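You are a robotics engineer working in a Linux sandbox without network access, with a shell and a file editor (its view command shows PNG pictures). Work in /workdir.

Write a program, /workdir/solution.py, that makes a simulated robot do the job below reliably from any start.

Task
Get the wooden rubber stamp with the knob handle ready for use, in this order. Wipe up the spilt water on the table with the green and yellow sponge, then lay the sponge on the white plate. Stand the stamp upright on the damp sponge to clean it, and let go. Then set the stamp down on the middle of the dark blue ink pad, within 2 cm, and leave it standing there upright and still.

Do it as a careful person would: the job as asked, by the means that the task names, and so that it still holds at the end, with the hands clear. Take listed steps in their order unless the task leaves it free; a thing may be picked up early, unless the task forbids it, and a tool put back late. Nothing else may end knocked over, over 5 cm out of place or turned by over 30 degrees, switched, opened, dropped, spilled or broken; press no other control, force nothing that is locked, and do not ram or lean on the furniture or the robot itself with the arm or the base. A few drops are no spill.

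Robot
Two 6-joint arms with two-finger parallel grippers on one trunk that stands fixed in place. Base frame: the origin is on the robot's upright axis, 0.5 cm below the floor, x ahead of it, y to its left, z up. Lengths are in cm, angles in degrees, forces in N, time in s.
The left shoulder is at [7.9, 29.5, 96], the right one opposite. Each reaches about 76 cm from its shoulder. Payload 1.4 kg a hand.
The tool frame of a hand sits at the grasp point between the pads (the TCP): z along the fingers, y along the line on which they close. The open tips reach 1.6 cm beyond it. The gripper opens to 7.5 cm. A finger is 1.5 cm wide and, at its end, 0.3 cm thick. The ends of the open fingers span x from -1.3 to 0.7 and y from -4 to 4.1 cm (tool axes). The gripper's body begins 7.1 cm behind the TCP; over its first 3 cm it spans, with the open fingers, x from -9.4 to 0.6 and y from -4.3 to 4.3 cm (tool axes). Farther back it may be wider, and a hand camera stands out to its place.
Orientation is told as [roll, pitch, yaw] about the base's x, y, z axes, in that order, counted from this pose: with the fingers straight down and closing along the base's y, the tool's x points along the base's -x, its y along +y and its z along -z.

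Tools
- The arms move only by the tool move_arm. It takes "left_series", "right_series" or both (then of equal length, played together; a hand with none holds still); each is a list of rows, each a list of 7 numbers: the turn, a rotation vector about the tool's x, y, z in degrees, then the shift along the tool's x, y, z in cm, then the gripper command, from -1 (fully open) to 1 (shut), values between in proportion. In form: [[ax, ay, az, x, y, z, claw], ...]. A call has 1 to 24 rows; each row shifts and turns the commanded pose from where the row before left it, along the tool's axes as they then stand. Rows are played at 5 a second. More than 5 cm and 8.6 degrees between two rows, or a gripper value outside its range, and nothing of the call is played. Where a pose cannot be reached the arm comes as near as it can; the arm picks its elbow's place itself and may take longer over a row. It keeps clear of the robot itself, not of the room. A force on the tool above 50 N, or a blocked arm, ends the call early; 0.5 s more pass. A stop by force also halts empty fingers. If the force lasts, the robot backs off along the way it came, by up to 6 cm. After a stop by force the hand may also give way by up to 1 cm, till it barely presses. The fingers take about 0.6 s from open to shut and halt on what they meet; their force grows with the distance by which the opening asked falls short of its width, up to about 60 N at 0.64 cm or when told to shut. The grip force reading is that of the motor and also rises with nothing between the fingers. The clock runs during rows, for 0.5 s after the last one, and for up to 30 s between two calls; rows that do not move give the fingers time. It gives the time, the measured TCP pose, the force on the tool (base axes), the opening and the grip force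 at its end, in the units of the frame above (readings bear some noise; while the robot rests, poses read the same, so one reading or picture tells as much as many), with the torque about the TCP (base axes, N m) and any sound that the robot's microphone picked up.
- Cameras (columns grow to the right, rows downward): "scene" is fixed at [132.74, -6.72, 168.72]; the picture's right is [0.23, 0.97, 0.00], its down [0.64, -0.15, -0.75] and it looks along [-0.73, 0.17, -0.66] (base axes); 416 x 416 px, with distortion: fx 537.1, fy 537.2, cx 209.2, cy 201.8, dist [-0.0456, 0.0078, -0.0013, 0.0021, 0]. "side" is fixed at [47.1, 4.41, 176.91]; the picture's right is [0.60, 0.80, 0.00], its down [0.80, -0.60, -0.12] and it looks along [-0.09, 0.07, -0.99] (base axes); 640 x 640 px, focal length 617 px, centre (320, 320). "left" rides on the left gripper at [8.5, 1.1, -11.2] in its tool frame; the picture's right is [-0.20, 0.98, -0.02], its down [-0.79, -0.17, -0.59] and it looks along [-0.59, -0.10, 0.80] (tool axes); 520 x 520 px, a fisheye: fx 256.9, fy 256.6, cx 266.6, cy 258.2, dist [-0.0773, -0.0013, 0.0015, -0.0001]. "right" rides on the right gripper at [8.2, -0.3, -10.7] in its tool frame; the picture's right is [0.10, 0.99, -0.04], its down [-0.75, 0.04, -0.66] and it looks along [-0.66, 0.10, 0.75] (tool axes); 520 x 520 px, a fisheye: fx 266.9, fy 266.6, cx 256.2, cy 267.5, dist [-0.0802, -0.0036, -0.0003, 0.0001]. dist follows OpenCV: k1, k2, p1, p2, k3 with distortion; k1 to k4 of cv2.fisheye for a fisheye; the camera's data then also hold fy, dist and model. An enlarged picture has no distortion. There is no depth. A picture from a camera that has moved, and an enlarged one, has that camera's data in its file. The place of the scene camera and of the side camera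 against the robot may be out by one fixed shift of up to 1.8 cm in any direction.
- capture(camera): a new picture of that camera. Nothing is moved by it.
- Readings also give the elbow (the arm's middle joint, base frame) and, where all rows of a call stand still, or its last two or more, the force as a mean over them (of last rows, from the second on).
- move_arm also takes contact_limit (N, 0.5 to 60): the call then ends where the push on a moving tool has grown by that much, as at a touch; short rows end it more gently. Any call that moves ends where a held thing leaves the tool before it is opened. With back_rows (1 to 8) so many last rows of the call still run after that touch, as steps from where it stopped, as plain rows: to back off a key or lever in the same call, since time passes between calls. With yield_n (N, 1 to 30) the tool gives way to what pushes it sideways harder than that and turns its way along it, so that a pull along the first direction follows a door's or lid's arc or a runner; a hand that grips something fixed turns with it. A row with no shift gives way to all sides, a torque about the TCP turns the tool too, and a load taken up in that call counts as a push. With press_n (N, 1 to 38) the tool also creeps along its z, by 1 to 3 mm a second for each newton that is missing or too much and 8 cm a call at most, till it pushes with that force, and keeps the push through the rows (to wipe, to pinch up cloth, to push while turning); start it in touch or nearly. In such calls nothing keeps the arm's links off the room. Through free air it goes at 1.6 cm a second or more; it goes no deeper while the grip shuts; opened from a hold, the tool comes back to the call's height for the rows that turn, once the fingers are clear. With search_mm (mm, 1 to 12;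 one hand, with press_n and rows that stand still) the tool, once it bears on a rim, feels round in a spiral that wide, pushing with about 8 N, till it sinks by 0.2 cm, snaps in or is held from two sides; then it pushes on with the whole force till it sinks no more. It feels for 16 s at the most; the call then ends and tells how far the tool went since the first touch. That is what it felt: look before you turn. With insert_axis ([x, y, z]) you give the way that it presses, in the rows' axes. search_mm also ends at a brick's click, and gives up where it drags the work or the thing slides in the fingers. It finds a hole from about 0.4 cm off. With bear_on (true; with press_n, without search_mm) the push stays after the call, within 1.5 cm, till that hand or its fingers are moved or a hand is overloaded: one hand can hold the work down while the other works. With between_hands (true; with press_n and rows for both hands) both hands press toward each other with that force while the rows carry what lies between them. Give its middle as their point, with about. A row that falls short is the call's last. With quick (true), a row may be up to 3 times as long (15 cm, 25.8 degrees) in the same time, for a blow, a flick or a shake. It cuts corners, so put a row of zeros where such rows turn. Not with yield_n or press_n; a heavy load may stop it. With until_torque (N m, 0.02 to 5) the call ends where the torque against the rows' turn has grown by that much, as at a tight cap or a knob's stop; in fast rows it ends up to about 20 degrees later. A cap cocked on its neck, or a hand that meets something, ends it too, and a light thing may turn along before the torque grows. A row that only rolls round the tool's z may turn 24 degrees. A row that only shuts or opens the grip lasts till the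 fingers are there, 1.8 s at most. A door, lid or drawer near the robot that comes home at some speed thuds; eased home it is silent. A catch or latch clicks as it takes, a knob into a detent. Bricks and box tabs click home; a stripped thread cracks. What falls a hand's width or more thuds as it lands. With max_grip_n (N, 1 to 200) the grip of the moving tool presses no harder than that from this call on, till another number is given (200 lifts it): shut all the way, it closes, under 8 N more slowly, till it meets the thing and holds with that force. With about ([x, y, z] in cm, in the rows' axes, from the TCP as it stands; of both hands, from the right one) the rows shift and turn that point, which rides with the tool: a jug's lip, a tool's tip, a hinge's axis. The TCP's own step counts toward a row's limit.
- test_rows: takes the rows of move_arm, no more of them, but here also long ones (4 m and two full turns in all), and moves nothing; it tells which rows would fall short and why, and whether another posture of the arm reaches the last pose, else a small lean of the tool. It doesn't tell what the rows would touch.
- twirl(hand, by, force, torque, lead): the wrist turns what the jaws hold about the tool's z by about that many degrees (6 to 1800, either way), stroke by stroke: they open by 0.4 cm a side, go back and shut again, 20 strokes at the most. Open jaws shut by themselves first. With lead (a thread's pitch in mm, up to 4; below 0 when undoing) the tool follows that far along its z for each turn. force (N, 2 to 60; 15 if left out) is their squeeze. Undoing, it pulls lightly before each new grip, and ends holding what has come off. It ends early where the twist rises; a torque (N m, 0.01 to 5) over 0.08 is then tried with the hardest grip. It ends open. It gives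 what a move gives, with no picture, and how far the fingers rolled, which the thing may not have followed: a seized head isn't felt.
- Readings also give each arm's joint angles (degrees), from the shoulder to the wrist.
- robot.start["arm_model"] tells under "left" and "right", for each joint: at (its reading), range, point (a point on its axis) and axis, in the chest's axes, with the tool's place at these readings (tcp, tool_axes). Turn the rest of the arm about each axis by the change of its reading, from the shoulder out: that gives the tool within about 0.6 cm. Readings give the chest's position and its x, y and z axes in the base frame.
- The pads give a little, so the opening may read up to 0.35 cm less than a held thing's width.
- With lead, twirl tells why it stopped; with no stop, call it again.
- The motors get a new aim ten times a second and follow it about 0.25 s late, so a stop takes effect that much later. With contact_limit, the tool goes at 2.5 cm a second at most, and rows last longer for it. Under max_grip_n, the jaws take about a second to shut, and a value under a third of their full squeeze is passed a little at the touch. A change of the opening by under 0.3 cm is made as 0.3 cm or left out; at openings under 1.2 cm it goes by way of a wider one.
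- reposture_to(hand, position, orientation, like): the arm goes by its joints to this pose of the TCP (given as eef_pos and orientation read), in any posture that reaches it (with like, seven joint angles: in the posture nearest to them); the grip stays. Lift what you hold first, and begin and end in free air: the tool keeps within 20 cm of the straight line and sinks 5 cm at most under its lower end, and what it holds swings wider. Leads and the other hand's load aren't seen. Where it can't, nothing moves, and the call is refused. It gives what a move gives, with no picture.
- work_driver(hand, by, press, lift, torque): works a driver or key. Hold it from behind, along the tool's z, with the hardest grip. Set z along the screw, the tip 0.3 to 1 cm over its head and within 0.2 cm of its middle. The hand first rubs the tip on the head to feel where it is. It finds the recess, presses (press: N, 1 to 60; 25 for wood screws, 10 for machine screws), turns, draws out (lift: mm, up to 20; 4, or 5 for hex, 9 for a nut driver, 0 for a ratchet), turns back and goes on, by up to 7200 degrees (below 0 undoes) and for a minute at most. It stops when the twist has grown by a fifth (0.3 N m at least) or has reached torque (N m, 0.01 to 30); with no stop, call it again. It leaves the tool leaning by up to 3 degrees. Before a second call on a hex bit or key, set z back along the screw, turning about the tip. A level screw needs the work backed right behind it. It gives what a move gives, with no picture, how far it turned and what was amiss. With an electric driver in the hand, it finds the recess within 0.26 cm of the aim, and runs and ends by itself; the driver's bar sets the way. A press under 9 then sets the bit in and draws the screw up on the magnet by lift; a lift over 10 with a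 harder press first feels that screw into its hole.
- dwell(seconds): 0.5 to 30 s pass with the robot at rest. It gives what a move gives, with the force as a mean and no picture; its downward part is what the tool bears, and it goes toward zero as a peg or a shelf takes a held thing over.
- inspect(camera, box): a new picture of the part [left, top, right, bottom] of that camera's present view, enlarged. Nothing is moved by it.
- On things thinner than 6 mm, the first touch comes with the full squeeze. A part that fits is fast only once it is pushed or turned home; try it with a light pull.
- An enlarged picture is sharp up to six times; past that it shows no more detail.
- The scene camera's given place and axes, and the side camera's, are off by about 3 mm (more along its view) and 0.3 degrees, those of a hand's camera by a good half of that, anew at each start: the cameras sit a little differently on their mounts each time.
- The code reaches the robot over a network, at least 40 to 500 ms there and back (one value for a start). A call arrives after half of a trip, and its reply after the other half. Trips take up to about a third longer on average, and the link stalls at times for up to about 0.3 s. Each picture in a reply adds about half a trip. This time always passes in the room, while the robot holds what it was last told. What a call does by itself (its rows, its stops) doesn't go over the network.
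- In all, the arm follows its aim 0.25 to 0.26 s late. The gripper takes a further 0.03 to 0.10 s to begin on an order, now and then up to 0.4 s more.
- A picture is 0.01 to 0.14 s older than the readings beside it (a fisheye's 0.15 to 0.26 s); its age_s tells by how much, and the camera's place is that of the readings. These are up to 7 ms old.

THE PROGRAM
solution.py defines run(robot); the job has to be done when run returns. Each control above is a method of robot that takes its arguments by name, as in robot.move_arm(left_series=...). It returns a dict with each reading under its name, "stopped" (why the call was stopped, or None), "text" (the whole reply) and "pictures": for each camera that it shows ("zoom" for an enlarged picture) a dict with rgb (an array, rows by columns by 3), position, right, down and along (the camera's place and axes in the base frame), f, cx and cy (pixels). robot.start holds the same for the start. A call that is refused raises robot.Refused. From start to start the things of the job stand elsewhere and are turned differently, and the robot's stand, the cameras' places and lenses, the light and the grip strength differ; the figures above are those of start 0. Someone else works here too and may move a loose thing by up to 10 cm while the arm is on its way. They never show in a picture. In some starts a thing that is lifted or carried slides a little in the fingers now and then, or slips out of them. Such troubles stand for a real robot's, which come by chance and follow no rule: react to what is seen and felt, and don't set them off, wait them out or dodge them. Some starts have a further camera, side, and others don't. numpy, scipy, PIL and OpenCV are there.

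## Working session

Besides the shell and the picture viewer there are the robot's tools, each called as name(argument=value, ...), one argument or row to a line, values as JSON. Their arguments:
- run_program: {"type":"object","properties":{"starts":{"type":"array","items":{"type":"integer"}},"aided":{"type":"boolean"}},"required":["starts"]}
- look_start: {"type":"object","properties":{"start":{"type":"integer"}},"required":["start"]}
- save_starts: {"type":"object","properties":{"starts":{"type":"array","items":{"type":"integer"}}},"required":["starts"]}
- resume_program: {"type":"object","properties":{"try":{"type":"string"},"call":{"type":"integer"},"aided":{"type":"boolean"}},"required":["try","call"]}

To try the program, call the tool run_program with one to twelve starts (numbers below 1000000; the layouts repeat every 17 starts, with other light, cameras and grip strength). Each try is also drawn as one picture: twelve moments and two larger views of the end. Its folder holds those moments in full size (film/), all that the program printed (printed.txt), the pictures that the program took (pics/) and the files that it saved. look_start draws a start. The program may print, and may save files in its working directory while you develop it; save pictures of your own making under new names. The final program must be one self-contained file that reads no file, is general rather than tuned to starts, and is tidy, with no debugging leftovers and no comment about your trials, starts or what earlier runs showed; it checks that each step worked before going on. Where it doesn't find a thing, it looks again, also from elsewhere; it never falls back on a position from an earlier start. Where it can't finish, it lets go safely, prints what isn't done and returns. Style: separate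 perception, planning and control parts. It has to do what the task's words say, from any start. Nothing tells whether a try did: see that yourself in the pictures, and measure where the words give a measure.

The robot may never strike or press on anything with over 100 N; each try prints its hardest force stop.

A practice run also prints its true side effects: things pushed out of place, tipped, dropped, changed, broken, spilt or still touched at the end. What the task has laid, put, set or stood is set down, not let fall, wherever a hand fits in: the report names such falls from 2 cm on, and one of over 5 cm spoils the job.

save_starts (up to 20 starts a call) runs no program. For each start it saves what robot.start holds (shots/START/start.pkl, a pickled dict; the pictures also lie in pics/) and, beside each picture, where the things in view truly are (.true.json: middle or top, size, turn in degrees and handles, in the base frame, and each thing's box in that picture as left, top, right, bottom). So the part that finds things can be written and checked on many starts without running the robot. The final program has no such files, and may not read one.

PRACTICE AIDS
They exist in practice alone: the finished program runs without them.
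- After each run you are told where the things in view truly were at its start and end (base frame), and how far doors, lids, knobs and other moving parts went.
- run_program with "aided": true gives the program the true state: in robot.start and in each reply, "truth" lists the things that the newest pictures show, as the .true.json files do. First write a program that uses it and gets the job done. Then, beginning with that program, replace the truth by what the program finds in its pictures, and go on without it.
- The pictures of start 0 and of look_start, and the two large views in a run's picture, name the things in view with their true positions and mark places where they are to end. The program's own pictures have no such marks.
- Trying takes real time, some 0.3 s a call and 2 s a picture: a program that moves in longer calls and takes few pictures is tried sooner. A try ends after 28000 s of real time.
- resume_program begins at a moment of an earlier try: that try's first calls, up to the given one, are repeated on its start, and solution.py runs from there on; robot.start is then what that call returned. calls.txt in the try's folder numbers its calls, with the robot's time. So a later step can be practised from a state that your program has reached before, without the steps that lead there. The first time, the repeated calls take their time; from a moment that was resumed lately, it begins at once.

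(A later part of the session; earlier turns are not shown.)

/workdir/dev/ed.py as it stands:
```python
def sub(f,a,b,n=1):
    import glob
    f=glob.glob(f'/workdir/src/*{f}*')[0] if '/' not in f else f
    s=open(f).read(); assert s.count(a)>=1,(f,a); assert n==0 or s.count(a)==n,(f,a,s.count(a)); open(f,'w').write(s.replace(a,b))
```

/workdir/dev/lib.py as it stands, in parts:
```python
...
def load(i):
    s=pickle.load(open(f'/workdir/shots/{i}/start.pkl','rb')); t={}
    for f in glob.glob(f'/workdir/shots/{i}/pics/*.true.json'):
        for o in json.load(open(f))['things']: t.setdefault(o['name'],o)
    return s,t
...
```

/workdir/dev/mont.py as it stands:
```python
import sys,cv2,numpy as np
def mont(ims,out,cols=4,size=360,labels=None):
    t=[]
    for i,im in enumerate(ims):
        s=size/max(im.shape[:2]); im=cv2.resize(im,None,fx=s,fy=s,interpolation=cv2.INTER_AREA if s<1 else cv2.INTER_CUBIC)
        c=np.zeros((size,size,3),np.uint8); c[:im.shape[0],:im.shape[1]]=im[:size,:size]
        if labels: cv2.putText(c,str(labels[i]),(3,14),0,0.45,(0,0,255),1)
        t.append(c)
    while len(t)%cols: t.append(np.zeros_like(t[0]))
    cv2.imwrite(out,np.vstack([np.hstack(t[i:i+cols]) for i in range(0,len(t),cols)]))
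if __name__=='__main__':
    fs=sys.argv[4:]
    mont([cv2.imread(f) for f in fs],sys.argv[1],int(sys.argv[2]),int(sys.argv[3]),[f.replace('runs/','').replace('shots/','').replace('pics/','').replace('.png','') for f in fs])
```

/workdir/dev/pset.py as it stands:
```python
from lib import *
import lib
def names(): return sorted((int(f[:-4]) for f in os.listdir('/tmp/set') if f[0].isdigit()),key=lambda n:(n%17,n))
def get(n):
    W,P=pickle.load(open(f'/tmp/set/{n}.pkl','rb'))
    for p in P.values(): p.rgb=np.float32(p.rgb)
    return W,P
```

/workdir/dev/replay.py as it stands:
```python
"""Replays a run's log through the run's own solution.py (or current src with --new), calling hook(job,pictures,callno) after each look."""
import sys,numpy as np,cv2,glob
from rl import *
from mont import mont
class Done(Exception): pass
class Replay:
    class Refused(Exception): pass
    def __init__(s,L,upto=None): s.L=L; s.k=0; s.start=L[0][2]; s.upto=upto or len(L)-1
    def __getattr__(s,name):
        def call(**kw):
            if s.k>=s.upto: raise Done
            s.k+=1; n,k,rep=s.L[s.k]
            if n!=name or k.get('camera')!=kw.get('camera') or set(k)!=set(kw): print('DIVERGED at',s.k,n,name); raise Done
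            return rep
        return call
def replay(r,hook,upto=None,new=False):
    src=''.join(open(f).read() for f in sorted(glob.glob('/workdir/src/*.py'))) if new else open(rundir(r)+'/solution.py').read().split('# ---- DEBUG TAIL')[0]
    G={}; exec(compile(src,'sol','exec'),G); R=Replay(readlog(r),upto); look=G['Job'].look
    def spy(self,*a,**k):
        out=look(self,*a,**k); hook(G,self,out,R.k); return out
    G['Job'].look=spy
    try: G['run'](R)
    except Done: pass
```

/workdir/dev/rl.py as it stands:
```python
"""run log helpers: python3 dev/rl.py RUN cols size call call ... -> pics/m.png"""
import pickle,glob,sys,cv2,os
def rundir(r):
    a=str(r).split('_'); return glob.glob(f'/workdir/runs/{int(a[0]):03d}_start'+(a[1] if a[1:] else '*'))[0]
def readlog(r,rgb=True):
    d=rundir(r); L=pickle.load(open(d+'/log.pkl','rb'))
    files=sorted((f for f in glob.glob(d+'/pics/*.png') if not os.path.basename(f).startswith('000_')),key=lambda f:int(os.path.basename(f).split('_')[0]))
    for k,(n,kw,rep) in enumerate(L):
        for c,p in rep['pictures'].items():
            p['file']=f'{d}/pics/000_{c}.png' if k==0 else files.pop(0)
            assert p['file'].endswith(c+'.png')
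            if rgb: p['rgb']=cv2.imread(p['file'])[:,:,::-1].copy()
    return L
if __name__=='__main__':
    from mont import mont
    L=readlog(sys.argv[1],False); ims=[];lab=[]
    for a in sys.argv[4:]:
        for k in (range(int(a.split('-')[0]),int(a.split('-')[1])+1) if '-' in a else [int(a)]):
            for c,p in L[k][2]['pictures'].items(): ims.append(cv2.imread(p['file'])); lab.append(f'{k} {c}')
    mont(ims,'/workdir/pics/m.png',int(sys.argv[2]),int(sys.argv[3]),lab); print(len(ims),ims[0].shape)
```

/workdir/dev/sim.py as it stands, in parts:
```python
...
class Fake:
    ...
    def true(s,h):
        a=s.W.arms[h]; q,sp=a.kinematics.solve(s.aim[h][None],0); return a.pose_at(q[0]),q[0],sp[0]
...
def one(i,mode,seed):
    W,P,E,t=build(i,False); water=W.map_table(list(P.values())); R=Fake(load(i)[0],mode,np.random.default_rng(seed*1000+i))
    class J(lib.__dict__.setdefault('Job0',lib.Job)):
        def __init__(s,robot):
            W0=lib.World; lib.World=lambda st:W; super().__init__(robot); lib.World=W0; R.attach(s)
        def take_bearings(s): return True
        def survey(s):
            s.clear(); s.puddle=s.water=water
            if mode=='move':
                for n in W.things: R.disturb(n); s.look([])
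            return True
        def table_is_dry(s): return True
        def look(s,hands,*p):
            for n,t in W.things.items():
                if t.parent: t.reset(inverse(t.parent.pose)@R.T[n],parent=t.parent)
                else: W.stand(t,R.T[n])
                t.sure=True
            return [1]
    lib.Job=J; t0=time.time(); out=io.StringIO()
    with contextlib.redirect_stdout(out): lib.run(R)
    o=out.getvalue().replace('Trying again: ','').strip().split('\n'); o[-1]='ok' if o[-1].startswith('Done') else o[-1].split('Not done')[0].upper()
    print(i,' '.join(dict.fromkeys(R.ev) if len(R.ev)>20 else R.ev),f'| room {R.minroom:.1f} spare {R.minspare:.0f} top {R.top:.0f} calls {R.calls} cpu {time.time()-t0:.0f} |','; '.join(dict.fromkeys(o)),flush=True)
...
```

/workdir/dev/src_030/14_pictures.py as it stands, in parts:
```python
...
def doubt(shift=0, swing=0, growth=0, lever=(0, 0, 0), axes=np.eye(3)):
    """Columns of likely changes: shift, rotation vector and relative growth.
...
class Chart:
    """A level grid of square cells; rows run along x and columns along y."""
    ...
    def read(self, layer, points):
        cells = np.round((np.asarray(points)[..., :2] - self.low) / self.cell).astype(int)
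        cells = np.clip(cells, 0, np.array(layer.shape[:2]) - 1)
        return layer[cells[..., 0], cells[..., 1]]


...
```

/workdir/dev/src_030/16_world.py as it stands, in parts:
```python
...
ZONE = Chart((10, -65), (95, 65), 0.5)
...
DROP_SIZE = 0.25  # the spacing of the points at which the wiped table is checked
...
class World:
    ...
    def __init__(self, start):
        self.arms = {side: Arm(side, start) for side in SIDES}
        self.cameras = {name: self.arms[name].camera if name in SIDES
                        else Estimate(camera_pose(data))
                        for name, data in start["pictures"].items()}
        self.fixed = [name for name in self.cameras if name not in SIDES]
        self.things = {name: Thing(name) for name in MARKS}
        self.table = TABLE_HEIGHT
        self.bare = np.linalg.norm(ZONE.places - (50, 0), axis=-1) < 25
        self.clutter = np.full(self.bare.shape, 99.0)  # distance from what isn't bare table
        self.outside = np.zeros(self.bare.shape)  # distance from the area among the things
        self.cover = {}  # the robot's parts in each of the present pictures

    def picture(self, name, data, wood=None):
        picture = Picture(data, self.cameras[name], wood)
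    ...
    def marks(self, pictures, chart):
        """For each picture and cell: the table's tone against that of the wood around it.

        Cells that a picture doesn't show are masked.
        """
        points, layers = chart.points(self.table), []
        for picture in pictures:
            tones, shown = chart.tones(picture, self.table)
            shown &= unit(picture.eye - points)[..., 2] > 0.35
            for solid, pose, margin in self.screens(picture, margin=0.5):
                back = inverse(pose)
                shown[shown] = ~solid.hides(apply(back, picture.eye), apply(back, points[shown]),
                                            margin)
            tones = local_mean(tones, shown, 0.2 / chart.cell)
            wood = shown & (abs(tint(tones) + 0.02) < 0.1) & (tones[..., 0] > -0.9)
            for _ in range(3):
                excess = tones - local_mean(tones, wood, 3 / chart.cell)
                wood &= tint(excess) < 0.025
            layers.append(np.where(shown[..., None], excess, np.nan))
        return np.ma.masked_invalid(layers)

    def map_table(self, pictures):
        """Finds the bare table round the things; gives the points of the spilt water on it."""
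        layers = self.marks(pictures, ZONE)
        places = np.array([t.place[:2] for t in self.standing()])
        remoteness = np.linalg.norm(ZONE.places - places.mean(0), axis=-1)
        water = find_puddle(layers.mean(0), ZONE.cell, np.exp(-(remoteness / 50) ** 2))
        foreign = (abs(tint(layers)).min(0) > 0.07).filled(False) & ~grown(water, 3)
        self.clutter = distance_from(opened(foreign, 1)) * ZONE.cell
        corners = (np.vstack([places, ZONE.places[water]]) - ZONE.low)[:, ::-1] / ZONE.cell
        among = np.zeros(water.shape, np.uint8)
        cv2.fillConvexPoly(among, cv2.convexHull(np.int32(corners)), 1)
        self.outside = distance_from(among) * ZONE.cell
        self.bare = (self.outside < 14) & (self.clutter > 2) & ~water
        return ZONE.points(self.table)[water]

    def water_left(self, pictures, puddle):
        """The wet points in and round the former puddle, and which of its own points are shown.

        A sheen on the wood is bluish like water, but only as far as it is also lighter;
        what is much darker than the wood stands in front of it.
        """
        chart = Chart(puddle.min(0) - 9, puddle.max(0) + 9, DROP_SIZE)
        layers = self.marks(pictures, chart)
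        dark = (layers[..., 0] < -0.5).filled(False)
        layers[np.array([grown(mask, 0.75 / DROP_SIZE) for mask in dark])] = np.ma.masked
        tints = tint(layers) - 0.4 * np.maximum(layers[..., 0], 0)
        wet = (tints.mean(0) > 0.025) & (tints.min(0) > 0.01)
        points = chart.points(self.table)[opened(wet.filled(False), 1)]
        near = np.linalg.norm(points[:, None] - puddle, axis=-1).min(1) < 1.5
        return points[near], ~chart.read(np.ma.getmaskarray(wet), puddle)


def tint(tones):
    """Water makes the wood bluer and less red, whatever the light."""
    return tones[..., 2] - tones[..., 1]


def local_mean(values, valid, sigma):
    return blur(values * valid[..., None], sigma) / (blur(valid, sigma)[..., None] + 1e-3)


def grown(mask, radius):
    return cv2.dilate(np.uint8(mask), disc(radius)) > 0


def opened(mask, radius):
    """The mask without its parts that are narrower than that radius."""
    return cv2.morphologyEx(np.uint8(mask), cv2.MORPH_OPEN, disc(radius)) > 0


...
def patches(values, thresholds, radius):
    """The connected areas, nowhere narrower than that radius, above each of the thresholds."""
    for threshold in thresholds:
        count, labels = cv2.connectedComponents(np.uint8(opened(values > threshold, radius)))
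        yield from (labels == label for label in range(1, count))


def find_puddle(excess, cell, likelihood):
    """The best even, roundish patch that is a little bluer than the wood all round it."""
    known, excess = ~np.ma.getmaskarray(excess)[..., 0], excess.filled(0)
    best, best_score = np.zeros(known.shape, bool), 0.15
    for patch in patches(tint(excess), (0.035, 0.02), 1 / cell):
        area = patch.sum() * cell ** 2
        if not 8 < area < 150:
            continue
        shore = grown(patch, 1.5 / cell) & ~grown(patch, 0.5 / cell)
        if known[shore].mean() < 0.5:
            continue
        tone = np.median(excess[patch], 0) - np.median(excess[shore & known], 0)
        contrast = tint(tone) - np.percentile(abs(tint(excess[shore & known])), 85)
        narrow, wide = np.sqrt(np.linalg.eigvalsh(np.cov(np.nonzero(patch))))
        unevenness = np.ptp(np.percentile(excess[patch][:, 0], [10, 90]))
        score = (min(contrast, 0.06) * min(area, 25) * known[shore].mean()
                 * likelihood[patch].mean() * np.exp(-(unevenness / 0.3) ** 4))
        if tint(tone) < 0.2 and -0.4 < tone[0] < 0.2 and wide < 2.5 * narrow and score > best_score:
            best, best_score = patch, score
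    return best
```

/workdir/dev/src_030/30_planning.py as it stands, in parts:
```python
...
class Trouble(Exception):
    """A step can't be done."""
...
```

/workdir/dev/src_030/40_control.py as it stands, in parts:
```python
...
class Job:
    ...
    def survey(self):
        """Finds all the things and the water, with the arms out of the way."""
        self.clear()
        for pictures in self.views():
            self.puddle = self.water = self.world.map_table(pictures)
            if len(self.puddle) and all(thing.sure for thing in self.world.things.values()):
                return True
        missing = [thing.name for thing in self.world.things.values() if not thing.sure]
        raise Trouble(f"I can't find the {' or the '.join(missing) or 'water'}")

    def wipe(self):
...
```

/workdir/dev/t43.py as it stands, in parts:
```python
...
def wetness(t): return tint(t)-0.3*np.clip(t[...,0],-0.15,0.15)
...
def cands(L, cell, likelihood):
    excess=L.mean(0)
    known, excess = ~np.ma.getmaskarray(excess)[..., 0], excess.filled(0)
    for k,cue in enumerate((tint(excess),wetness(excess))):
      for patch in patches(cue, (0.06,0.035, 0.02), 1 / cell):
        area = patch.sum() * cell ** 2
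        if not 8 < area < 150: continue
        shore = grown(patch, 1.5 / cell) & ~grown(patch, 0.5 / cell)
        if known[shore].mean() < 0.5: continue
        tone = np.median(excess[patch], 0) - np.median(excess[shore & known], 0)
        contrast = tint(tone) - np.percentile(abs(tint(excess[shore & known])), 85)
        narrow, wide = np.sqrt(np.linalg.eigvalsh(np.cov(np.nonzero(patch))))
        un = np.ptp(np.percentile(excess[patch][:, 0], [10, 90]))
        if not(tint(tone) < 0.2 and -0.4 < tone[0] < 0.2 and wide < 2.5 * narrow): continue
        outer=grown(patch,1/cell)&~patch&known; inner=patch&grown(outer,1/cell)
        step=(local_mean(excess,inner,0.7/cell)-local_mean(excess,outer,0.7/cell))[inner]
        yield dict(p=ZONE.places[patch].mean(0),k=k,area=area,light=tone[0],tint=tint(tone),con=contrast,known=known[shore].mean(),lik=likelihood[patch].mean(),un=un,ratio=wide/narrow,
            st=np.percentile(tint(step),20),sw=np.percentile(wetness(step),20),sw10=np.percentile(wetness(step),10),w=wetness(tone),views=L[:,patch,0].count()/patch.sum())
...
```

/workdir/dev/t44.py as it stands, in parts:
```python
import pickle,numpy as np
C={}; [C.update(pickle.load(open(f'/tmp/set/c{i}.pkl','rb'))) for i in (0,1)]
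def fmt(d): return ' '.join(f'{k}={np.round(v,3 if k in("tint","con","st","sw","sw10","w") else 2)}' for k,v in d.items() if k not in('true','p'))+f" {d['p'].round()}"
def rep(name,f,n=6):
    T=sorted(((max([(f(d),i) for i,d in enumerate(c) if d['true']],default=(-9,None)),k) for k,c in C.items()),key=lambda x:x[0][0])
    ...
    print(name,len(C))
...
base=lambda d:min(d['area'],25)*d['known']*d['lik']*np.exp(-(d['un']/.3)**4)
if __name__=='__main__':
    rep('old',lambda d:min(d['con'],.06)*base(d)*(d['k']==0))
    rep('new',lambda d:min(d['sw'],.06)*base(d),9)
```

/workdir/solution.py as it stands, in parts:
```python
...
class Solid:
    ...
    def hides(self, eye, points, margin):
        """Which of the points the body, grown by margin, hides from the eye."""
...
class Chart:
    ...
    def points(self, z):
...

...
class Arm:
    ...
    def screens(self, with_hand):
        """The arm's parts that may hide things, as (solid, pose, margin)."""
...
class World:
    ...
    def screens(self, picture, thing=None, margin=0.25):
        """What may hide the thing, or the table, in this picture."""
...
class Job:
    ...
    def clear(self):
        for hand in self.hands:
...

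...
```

View /workdir/pics/m.png

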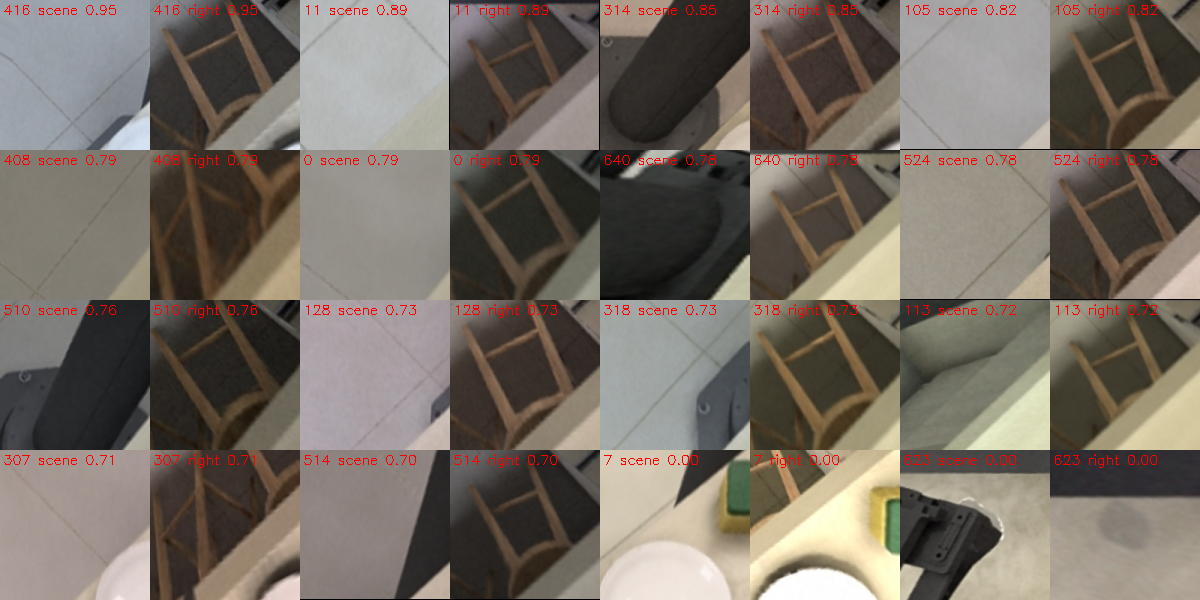

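```bash
cd /workdir/dev && python3 - <<'E'
s=open('t43.py').read()
s=s.replace("        yield dict(","""        per=[]
        for l in L:
            kn=~np.ma.getmaskarray(l)[...,0]; o=grown(patch,1/cell)&~patch; i=patch&grown(o,1/cell); x=l.filled(0)
            good=i&kn&grown(o&kn,1/cell)
            if good.sum()>0.5*i.sum():
                st=(local_mean(x,i&kn,0.7/cell)-local_mean(x,o&kn,0.7/cell))[good]; per.append((np.percentile(wetness(st),20),good.sum()/i.sum(),np.median(st[:,0]),np.median(tint(st))))
        yield dict(per=np.array(per).reshape(-1,4),""")
open('t43.py','w').write(s)
s=open('t44.py').read()
s=s.replace("not in('true','p')","not in('true','p','per','sw10','w','views','st','con')").replace("""+f" {d['p'].round()}\"""","""+f" {d['p'].round()} {(100*d['per'][:,0]).round(1)}\"""").replace("a!='p'","a not in('p','per')")
s=s[:s.index("    rep('old'")]+"""    def second(d):
        x=sorted(d['per'][:,0].clip(0,.06)*d['per'][:,1],reverse=True)+[0,0]
        return x[1] if len(x)>3 else 0.3*x[0]
    def least(d):
        x=d['per'][:,0].clip(0,.06)
        return 0 if not len(x) else x.min()*(1 if len(x)>1 else 0.3)
    rep('second',lambda d:second(d)*base(d),7)
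    rep('least',lambda d:least(d)*base(d),7)
"""
open('t44.py','w').write(s)
E
export OMP_NUM_THREADS=1 OPENBLAS_NUM_THREADS=1; (python3 t43.py 0 & python3 t43.py 1; wait); python3 t44.py
```

```text
second 154
  T (623, 0) 0.13 k=1.0 area=35.5 light=-0.11 tint=0.03 known=0.83 lik=0.7 un=0.09 ratio=1.35 sw=0.033 [23. 19.] [3.3]
  T (313, 0) 0.25 k=1.0 area=33.5 light=-0.04 tint=0.059 known=1.0 lik=0.8 un=0.03 ratio=1.3 sw=0.042 [25. 17.] [4.2]
  T (521, 0) 0.30 k=0.0 area=32.75 light=0.01 tint=0.099 known=1.0 lik=0.69 un=0.07 ratio=1.33 sw=0.06 [24. 18.] [5.7]
  T (245, 0) 0.31 k=0.0 area=34.5 light=-0.07 tint=0.074 known=1.0 lik=0.8 un=0.06 ratio=1.34 sw=0.052 [28. 17.] [5.2]
  T (623, 1) 0.55 k=1.0 area=33.0 light=-0.12 tint=0.029 known=1.0 lik=0.7 un=0.04 ratio=1.33 sw=0.045 [22. 19.] [4.7 3.6]
  T (109, 0) 0.60 k=1.0 area=35.75 light=-0.12 tint=0.052 known=1.0 lik=0.8 un=0.06 ratio=1.3 sw=0.046 [26. 18.] [4.7 4.4]
  T (7, 0) 0.63 k=1.0 area=32.0 light=-0.05 tint=0.06 known=0.99 lik=0.8 un=0.03 ratio=1.24 sw=0.041 [26. 19.] [3.6 3.6]
  F (7, 0) 0.32 k=0.0 area=39.25 light=0.11 tint=0.063 known=1.0 lik=0.87 un=0.07 ratio=1.85 sw=0.019 [ 33. -18.] [5.]
  F (2, 1) 0.30 k=0.0 area=18.75 light=-0.06 tint=0.023 known=1.0 lik=0.71 un=0.1 ratio=2.09 sw=0.007 [27. -7.] [ 2.3  2.8  0.1 -3.1]
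  F (624, 0) 0.13 k=1.0 area=24.0 light=0.01 tint=0.11 known=0.98 lik=0.35 un=0.03 ratio=1.74 sw=0.052 [11. 53.] [5.2]
  F (624, 1) 0.13 k=1.0 area=24.0 light=0.01 tint=0.11 known=0.98 lik=0.35 un=0.03 ratio=1.74 sw=0.052 [11. 53.] [5.2]
  F (14, 1) 0.11 k=1.0 area=36.5 light=-0.2 tint=0.15 known=1.0 lik=0.16 un=0.19 ratio=1.46 sw=0.129 [22. 62.] [ 3.1 24.8]
  F (253, 1) 0.11 k=0.0 area=26.0 light=-0.27 tint=0.134 known=1.0 lik=0.24 un=0.31 ratio=1.54 sw=0.109 [ 20. -58.] [11.4 10.1]
  F (221, 0) 0.10 k=1.0 area=10.75 light=-0.26 tint=0.165 known=1.0 lik=0.65 un=0.33 ratio=1.45 sw=0.124 [86.  5.] [13.2  7.9]
least 154
  T (623, 0) 0.14 k=1.0 area=35.5 light=-0.11 tint=0.03 known=0.83 lik=0.7 un=0.09 ratio=1.35 sw=0.033 [23. 19.] [3.3]
  T (313, 0) 0.25 k=1.0 area=33.5 light=-0.04 tint=0.059 known=1.0 lik=0.8 un=0.03 ratio=1.3 sw=0.042 [25. 17.] [4.2]
  T (521, 0) 0.30 k=0.0 area=32.75 light=0.01 tint=0.099 known=1.0 lik=0.69 un=0.07 ratio=1.33 sw=0.06 [24. 18.] [5.7]
  T (245, 0) 0.31 k=0.0 area=34.5 light=-0.07 tint=0.074 known=1.0 lik=0.8 un=0.06 ratio=1.34 sw=0.052 [28. 17.] [5.2]
  T (221, 1) 0.59 k=1.0 area=35.75 light=-0.01 tint=0.075 known=1.0 lik=0.7 un=0.04 ratio=1.36 sw=0.049 [26. 22.] [4.4 5.5 5.5 3.4]
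  T (221, 0) 0.60 k=0.0 area=37.25 light=-0.01 tint=0.074 known=1.0 lik=0.7 un=0.04 ratio=1.3 sw=0.046 [26. 22.] [4.3 5.3 3.4]
  T (321, 0) 0.61 k=1.0 area=37.0 light=-0.06 tint=0.075 known=1.0 lik=0.72 un=0.15 ratio=1.37 sw=0.058 [61. 20.] [6.3 5.4 3.6]
  F (7, 0) 0.32 k=0.0 area=39.25 light=0.11 tint=0.063 known=1.0 lik=0.87 un=0.07 ratio=1.85 sw=0.019 [ 33. -18.] [5.]
  F (2, 1) 0.14 k=0.0 area=22.25 light=-0.07 tint=0.036 known=1.0 lik=0.48 un=0.07 ratio=2.29 sw=0.021 [ 59. -38.] [2.7 1.3]
  F (206, 0) 0.14 k=1.0 area=44.25 light=-0.28 tint=0.188 known=1.0 lik=0.21 un=0.28 ratio=2.25 sw=0.07 [28. 61.] [ 7.  12.1]
  F (624, 0) 0.13 k=1.0 area=24.0 light=0.01 tint=0.11 known=0.98 lik=0.35 un=0.03 ratio=1.74 sw=0.052 [11. 53.] [5.2]
  F (624, 1) 0.13 k=1.0 area=24.0 light=0.01 tint=0.11 known=0.98 lik=0.35 un=0.03 ratio=1.74 sw=0.052 [11. 53.] [5.2]
  F (534, 0) 0.12 k=1.0 area=31.75 light=-0.11 tint=0.114 known=1.0 lik=0.2 un=0.29 ratio=1.86 sw=0.082 [29. 63.] [7.6 9.6]
  F (253, 1) 0.12 k=0.0 area=26.0 light=-0.27 tint=0.134 known=1.0 lik=0.24 un=0.31 ratio=1.54 sw=0.109 [ 20. -58.] [11.4 10.1]
```

```bash
cd /workdir/dev && cat > mkset2.py <<'E'
"""raw tones round the puddle before and after the wipe -> /tmp/set2"""
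import io,contextlib,os,pickle
from replay import *
os.makedirs('/tmp/set2',exist_ok=True)
runs=[d.split('/')[-2].replace('_start','_') for d in sorted(glob.glob('/workdir/runs/*/log.pkl'),reverse=True) if int(d.split('/')[-2][:3])>=13]
for r in runs[int(sys.argv[1])::2]:
    G={}; exec(compile(open(rundir(r)+'/solution.py').read(),'sol','exec'),G); R=Replay(readlog(r)); mt=G['World'].map_table; out=[]
    def raw(W,pictures,w):
        chart=G['Chart'](w.min(0)-9,w.max(0)+9,0.25); points=chart.points(W.table); L=[]
        for picture in pictures:
            tones, shown = chart.tones(picture, W.table)
            shown &= G['unit'](picture.eye - points)[..., 2] > 0.35
            for solid, pose, margin in W.screens(picture, margin=0.5):
                back = G['inverse'](pose)
                shown[shown] = ~solid.hides(G['apply'](back, picture.eye), G['apply'](back, points[shown]),margin)
            L.append((tones,shown))
        out.append((w,L))
    def spm(W,p): w=mt(W,p); out.clear(); len(w) and raw(W,p,w); return w
    def spy(W,p,w): raw(W,p,w); raise Done
    G['World'].water_left=spy; G['World'].map_table=spm
    with contextlib.redirect_stdout(io.StringIO()):
        try: G['_run'](G['_Spy'](R))
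        except Exception: pass
    print(r,len(out),flush=True)
    if len(out)==2: pickle.dump(out,open(f'/tmp/set2/{r}.pkl','wb'))
E
export OMP_NUM_THREADS=1 OPENBLAS_NUM_THREADS=1; (python3 mkset2.py 0 > /tmp/a.txt 2>&1 & python3 mkset2.py 1 > /tmp/b.txt 2>&1; wait); cat /tmp/a.txt /tmp/b.txt | tr '\n' ';'
```

```text
032_623 1;029_534 2;029_523 2;029_519 2;029_516 2;029_514 2;029_511 2;[ WARN:0@76.437] global loadsave.cpp:275 findDecoder imread_('/workdir/runs/028_start408/pics/000_scene.png'): can't open/read file: check file path/integrity;Traceback (most recent call last):;  File "/workdir/dev/mkset2.py", line 7, in <module>;    G={}; exec(compile(open(rundir(r)+'/solution.py').read(),'sol','exec'),G); R=Replay(readlog(r)); mt=G['World'].map_table; out=[];                                                                                        ~~~~~~~^^^;  File "/workdir/dev/rl.py", line 12, in readlog;    if rgb: p['rgb']=cv2.imread(p['file'])[:,:,::-1].copy();                     ~~~~~~~~~~~~~~~~~~~~~^^^^^^^^^^;TypeError: 'NoneType' object is not subscriptable;032_612 2;029_524 2;029_521 2;029_517 2;029_515 2;029_513 2;029_510 2;027_423 2;027_415 2;027_408 2;[ WARN:0@122.395] global loadsave.cpp:275 findDecoder imread_('/workdir/runs/026_start421/pics/000_scene.png'): can't open/read file: check file path/integrity;Traceback (most recent call last):;  File "/workdir/dev/mkset2.py", line 7, in <module>;    G={}; exec(compile(open(rundir(r)+'/solution.py').read(),'sol','exec'),G); R=Replay(readlog(r)); mt=G['World'].map_table; out=[];                                                                                        ~~~~~~~^^^;  File "/workdir/dev/rl.py", line 12, in readlog;    if rgb: p['rgb']=cv2.imread(p['file'])[:,:,::-1].copy();                     ~~~~~~~~~~~~~~~~~~~~~^^^^^^^^^^;TypeError: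 'NoneType' object is not subscriptable;
```

```bash
cd /workdir/dev && sed -i "s/if int(d.split('\/')\[-2\]\[:3\])>=13\]/if int(d.split('\/')[-2][:3]) in (13,15,16,17,18,27)]/" mkset2.py && export OMP_NUM_THREADS=1 OPENBLAS_NUM_THREADS=1; (python3 mkset2.py 0 > /tmp/a.txt 2>&1 & python3 mkset2.py 1 > /tmp/b.txt 2>&1; wait); cat /tmp/a.txt /tmp/b.txt | grep -v ' 2$' | tr '\n' ';' | cut -c1-600; ls /tmp/set2 | wc -l
```

```text
71
```

```bash
cd /workdir/dev && cat > t46.py <<'E'
from lib import *
def wetness(t): return tint(t)-0.3*np.clip(t[...,0],-0.15,0.15)
def marks(L,cell,new):
    layers=[]
    for tones,shown in L:
        tones = local_mean(tones, shown, 0.2 / cell)
        wood = shown & (abs(tint(tones) + 0.02) < 0.1) & (tones[..., 0] > -0.9)
        for _ in range(3):
            excess = tones - local_mean(tones, wood, 3 / cell)
            wood &= (np.maximum(tint(excess),wetness(excess)) if new==1 else wetness(excess) if new else tint(excess)) < 0.025
        layers.append(np.where(shown[..., None], excess, np.nan))
    layers=np.ma.masked_invalid(layers)
    dark = (layers[..., 0] < -0.5).filled(False)
    layers[np.array([grown(mask, 0.75 / DROP_SIZE) for mask in dark])] = np.ma.masked
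    return layers
def area(wet,w):
    chart = Chart(w.min(0) - 9, w.max(0) + 9, DROP_SIZE)
    points = chart.points(w[0,2])[opened(wet.filled(False), 1)]
    return (np.linalg.norm(points[:, None] - w, axis=-1).min(1) < 1.5).sum()/16
def variants(w,L):
    out=[]
    for new in (0,1,2):
        l=marks(L,.25,new); t = tint(l) - 0.4 * np.maximum(l[..., 0], 0)
        out.append(area((t.mean(0) > 0.025) & (t.min(0) > 0.01),w))
        if new:
            t2=t+np.clip(-0.3*l[...,0],0,np.maximum(t,0))
            out.append(area((t2.mean(0) > 0.03) & (t2.min(0) > 0.012),w))
    return out
B=[]
for f in sorted(glob.glob('/tmp/set2/*')):
    b,a=pickle.load(open(f,'rb')); vb,va=variants(*b),variants(*a); B.append(vb)
    if max(va)>0.25 or min(vb)<29: print(f[10:-4],np.array(vb),np.array(va))
print(np.median(B,0))
E
python3 t46.py
```

```text
018_309 [25.06 29.62 33.31 29.19 33.31] [0. 0. 0. 0. 0.]
029_516 [40.38 41.56 42.75 41.31 42.62] [0.   0.   0.31 0.   0.31]
029_524 [34.56 35.19 37.44 35.06 37.38] [0.   0.   0.31 0.   0.31]
[36.19 36.38 37.38 36.38 37.38]
```

```bash
cd /workdir/dev && python3 - <<'E'
from ed import sub
sub('world','''        self.cover = {}  # the robot's parts in each of the present pictures
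''','''        self.cover = {}  # the robot's parts in each of the present pictures
        self.surveys = {}  # the marks on the table, by the place from which they were seen
''')
sub('world','wood &= tint(excess) < 0.025','wood &= wetness(excess) < 0.025')
sub('world','''        """Finds the bare table round the things; gives the points of the spilt water on it."""
        layers = self.marks(pictures, ZONE)
''','''        """Finds the bare table round the things, adding these pictures to the earlier ones.

        Gives the points of the spilt water on it, and whether they are beyond doubt.
        """
        for picture, layer in zip(pictures, self.marks(pictures, ZONE)):
            eyes = [*self.surveys, tuple(picture.eye)]
            eye = next(eye for eye in eyes if np.linalg.norm(picture.eye - eye) < 5)
            self.surveys[eye] = np.ma.where(layer.mask, self.surveys.get(eye, layer), layer)
        layers = np.ma.stack(list(self.surveys.values()))
''')
sub('world','water = find_puddle(layers.mean(0), ZONE.cell, np.exp(-(remoteness / 50) ** 2))','water, score = find_puddle(layers, ZONE.cell, np.exp(-(remoteness / 50) ** 2))')
sub('world','return ZONE.points(self.table)[water]\n','return ZONE.points(self.table)[water], score > 0.4\n')
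sub('world','''        A sheen on the wood is bluish like water, but only as far as it is also lighter;
        what is much darker than the wood stands in front of it.
''','''        What is darker than the wood but no bluer is a shadow; what is much darker stands in front.
''')
sub('world','''        tints = tint(layers) - 0.4 * np.maximum(layers[..., 0], 0)
        wet = (tints.mean(0) > 0.025) & (tints.min(0) > 0.01)
''','''        signs = np.ma.minimum(wetness(layers), 2 * tint(layers))
        wet = (signs.mean(0) > 0.032) & (signs.min(0) > 0.013)
''')
sub('world','''    """Water makes the wood bluer and less red, whatever the light."""
    return tones[..., 2] - tones[..., 1]
''','''    """How much bluer and less red than the wood a tone is, whatever the light."""
    return tones[..., 2] - tones[..., 1]


def wetness(tones):
    """Water makes the wood bluer or darker, or both; a sheen is bluish too, but lighter."""
    return tint(tones) - 0.35 * np.maximum(tones[..., 0], -0.13)
''')
s=open('../src/16_world.py').read()
s=s[:s.index('def find_puddle')]+'''def rim_contrast(layers, patch, cell):
    """The step in wetness that most layers show nearly all round the patch's rim.

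    Only what lies on the table shows in the same place from everywhere, so a single view counts
    for little.
    """
    outer = grown(patch, 1 / cell) & ~patch
    inner, steps = patch & grown(outer, 1 / cell), []
    for layer in layers:
        known, tones = ~np.ma.getmaskarray(layer)[..., 0], layer.filled(0)
        shown = inner & known & grown(outer & known, 1 / cell)
        if shown.sum() > inner.sum() / 2:
            within, beyond = (local_mean(tones, rim & known, 0.7 / cell) for rim in (inner, outer))
            steps.append(np.percentile(wetness(within - beyond)[shown], 20))
    steps = np.sort(np.minimum(steps or [0], 0.06))
    return steps[len(steps) // 3] * (1 if len(steps) > 1 else 0.3)


def find_puddle(layers, cell, likelihood):
    """The even, roundish, sharp-edged patch that looks most like water, and its score."""
    excess = layers.mean(0)
    known, excess = ~np.ma.getmaskarray(excess)[..., 0], excess.filled(0)
    options = [(np.zeros(known.shape, bool), 0.2)]
    for patch in patches(wetness(excess), (0.06, 0.035, 0.02), 1 / cell):
        area = patch.sum() * cell ** 2
        shore = grown(patch, 1.5 / cell) & ~grown(patch, 0.5 / cell) & known
        if not (8 < area < 150 and shore.any()):
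            continue
        tone = np.median(excess[patch], 0) - np.median(excess[shore], 0)
        narrow, wide = np.sqrt(np.linalg.eigvalsh(np.cov(np.nonzero(patch))))
        if -0.02 < tint(tone) < 0.2 and -0.4 < tone[0] < 0.2 and wide < 2.5 * narrow:
            unevenness = np.ptp(np.percentile(excess[patch][:, 0], [10, 90]))
            options.append((patch, rim_contrast(layers, patch, cell) * min(area, 25)
                            * likelihood[patch].mean() * np.exp(-(unevenness / 0.3) ** 4)))
    return max(options, key=lambda option: option[1])
'''
open('../src/16_world.py','w').write(s)
sub('control','''            self.puddle = self.water = self.world.map_table(pictures)
            if len(self.puddle) and all(thing.sure for thing in self.world.things.values()):
                return True
        missing = [thing.name for thing in self.world.things.values() if not thing.sure]
        raise Trouble(f"I can't find the {' or the '.join(missing) or 'water'}")
''','''            self.puddle, certain = self.world.map_table(pictures)
            missing = [thing.name for thing in self.world.things.values() if not thing.sure]
            if certain and not missing:
                break
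        if missing or not len(self.puddle):
            raise Trouble(f"I can't find the {' or the '.join(missing) or 'water'}")
        self.water = self.puddle
        return True
''')
sub('/workdir/dev/sim.py','water=W.map_table(list(P.values()))','water=W.map_table(list(P.values()))[0]')
E
cat > t47.py <<'E'
from pset import *
T=pickle.load(open('/tmp/set/true.pkl','rb')); fp=lib.find_puddle; R=[]
for n in names()[int(sys.argv[1])::2]:
    W,P=get(n)
    for side in {0,int('side' in P)}:
        W.surveys={}; near=np.linalg.norm(ZONE.places-T[n][:2],axis=-1)<7; sc=[]
        def spy(L,c,lik):
            p,s=fp(L,c,100*lik*~near); sc.append((s/100,ZONE.places[p].mean(0).round().tolist() if p.any() else None)); o=fp(L,c,lik); sc.append(o[1]); return o
        lib.find_puddle=spy; t0=time.time()
        w,ok=W.map_table([p for c,p in P.items() if side or c!='side'])
        R.append((n,side,round(sc[1],2),len(w)/4,round(np.linalg.norm(w.mean(0)-T[n]),1) if len(w) else 99,round(sc[0][0],2),sc[0][1],round(time.time()-t0,1)))
pickle.dump(R,open(f'/tmp/set/r{sys.argv[1]}.pkl','wb'))
E
export OMP_NUM_THREADS=1 OPENBLAS_NUM_THREADS=1; (python3 t47.py 0 & python3 t47.py 1; wait); cat > t48.py <<'E'
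import pickle
R=sum((pickle.load(open(f'/tmp/set/r{i}.pkl','rb')) for i in (0,1)),[])
for name,k,sg in (('score',2,1),('small',3,1),('big',3,-1),('off',4,-1),('false',5,-1)):
    print(name)
    for r in sorted(R,key=lambda r:sg*r[k])[:7 if k!=3 else 3]: print('  ',*r)
E
python3 t48.py
```

```text
score
   623 0 0.2 0.0 99 0.04 [82.0, 60.0] 0.5
   521 0 0.24 28.0 0.4 0.02 [17.0, -62.0] 0.6
   313 0 0.26 33.75 0.2 0.03 [68.0, 34.0] 0.6
   245 0 0.31 31.0 0.2 0.05 [33.0, 62.0] 0.6
   214 0 0.67 31.75 0.2 0.06 [66.0, 32.0] 0.6
   623 1 0.68 33.5 0.1 0.07 [53.0, -44.0] 0.7
   320 0 0.7 35.5 0.1 0.04 [86.0, 61.0] 0.6
small
   623 0 0.2 0.0 99 0.04 [82.0, 60.0] 0.5
   521 0 0.24 28.0 0.4 0.02 [17.0, -62.0] 0.6
   107 0 1.02 29.25 0.2 0.07 [88.0, 62.0] 0.6
big
   13 0 1.17 39.0 0.1 0.02 [91.0, 62.0] 0.6
   13 1 1.18 37.5 0.1 0.02 [91.0, 62.0] 0.8
   11 0 1.02 37.25 0.0 0.02 [21.0, -50.0] 0.6
off
   623 0 0.2 0.0 99 0.04 [82.0, 60.0] 0.5
   221 0 0.77 36.75 0.4 0.1 [86.0, 5.0] 0.7
   221 1 0.78 36.25 0.4 0.07 [85.0, 63.0] 1.0
   521 0 0.24 28.0 0.4 0.02 [17.0, -62.0] 0.6
   410 0 1.11 32.5 0.4 0.06 [87.0, 62.0] 0.6
   510 0 0.91 30.5 0.3 0.08 [88.0, 63.0] 0.8
   516 0 1.12 35.5 0.3 0.01 [75.0, 64.0] 0.7
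false
   206 0 1.11 31.5 0.1 0.18 [28.0, 61.0] 0.7
   108 0 0.88 32.0 0.1 0.17 [61.0, 31.0] 0.6
   619 1 1.08 30.5 0.2 0.14 [83.0, -29.0] 0.8
   534 0 1.2 33.25 0.3 0.13 [29.0, 63.0] 0.7
   624 0 1.25 33.75 0.2 0.12 [11.0, 53.0] 0.7
   624 1 1.26 33.0 0.2 0.12 [11.0, 53.0] 0.8
   108 1 1.04 33.5 0.1 0.11 [62.0, 31.0] 0.8
```

```bash
cd /workdir/dev && python3 - <<'E'
import glob,cv2,os,json,numpy as np
from mont import mont
fs=sorted(glob.glob('../runs/030_start612/pics/*.png'),key=lambda f:int(os.path.basename(f).split('_')[0]))
calls=open('../runs/030_start612/calls.txt').read().splitlines()
pc=[c for c in calls if 'capture' in c or 'inspect' in c]
fs=[f for f in fs if not os.path.basename(f).startswith('000')]
ims=[];lab=[]
for f,c in zip(fs,pc):
    t=float(c.split()[1]); j=json.load(open(f[:-4]+'.json'))
    if 160<t<290 and (f.endswith('zoom.png') and j['position'][0]>100):
        ims.append(cv2.imread(f)); lab.append(c[:12])
mont(ims[:24],'../pics/m.png',6,210,lab); print(len(ims))
E
```

```text
Traceback (most recent call last):
  File "<stdin>", line 12, in <module>
  File "/workdir/dev/mont.py", line 10, in mont
    cv2.imwrite(out,np.vstack([np.hstack(t[i:i+cols]) for i in range(0,len(t),cols)]))
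                    ~~~~~~~~~^^^^^^^^^^^^^^^^^^^^^^^^^^^^^^^^^^^^^^^^^^^^^^^^^^^^^^^^
ValueError: need at least one array to concatenate
```

View /workdir/pics/m.png

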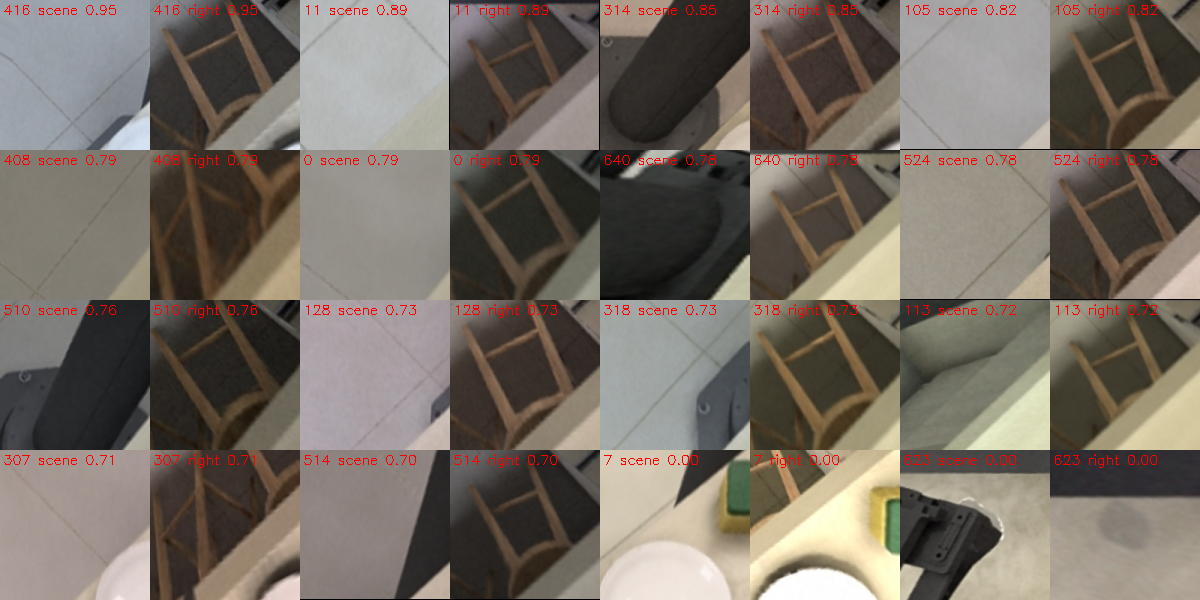

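```bash
cd /workdir/runs/030_start612 && ls pics/*.png | wc -l && grep -c -e capture -e inspect calls.txt && ls pics | grep png | tail -5 && cat pics/005_zoom.json && echo && sed -n '185,345p' calls.txt | awk '{printf "%s:%s ", $1, substr($4,1,1)}'; sed -n 190,192p calls.txt
```

```text
226
222
379_zoom.png
380_side.png
381_zoom.png
382_left.png
383_right.png
{"position": [7.36, -95.27, 220.99], "right": [0.9637, -0.2669, 0.0], "down": [-0.2126, -0.7676, -0.6046], "along": [0.1614, 0.5827, -0.7965], "f": 3173.8, "cx": -328.0, "cy": 214.6, "age_s": 0.067}
185:m 186:m 187:m 188:m 189:m 190:m 191:c 192:i 193:c 194:i 195:c 196:t 197:m 198:c 199:i 200:c 201:i 202:c 203:m 204:m 205:m 206:m 207:m 208:c 209:i 210:c 211:i 212:c 213:d 214:m 215:c 216:i 217:c 218:i 219:c 220:c 221:t 222:m 223:c 224:i 225:c 226:i 227:c 228:m 229:m 230:m 231:m 232:m 233:m 234:m 235:c 236:i 237:c 238:i 239:c 240:d 241:m 242:c 243:i 244:c 245:i 246:c 247:c 248:t 249:m 250:c 251:i 252:c 253:i 254:c 255:d 256:c 257:i 258:c 259:i 260:c 261:c 262:t 263:m 264:c 265:i 266:c 267:i 268:c 269:m 270:m 271:m 272:m 273:m 274:m 275:m 276:m 277:c 278:i 279:c 280:i 281:c 282:d 283:m 284:c 285:i 286:c 287:i 288:c 289:c 290:t 291:m 292:c 293:i 294:c 295:i 296:c 297:d 298:c 299:i 300:c 301:i 302:c 303:c 304:t 305:m 306:c 307:i 308:c 309:i 310:c 311:m 312:m 313:m 314:m 315:m 316:m 317:c 318:i 319:c 320:i 321:c 322:d 323:m 324:c 325:i 326:c 327:i 328:c 329:c 330:t 331:m 332:c 333:i 334:c 335:i 336:c 337:m 338:m 339:m 340:m 341:m 342:m 343:c 344:i 345:c 190 168.6 s move_arm
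191 168.7 s capture
192 168.9 s inspect
```

```bash
cd /workdir/dev && python3 - <<'E'
import glob,cv2,os,json,numpy as np
from mont import mont
fs=sorted(glob.glob('../runs/030_start612/pics/*.png'),key=lambda f:int(os.path.basename(f).split('_')[0]))
calls=open('../runs/030_start612/calls.txt').read().splitlines()
pc=[int(c.split()[0]) for c in calls if 'capture' in c or 'inspect' in c]
F=dict(zip(pc,[f for f in fs if not os.path.basename(f).startswith('000')]))
ims=[];lab=[]
for ks in ([198,208,215,223,235,242],[264,277,284,306,317,343]):
  for off in (1,4):
    for k in ks: ims.append(cv2.imread(F[k+off])); lab.append(k+off)
mont(ims,'../pics/m.png',6,230,lab)
E
```

```text
(no output)
```

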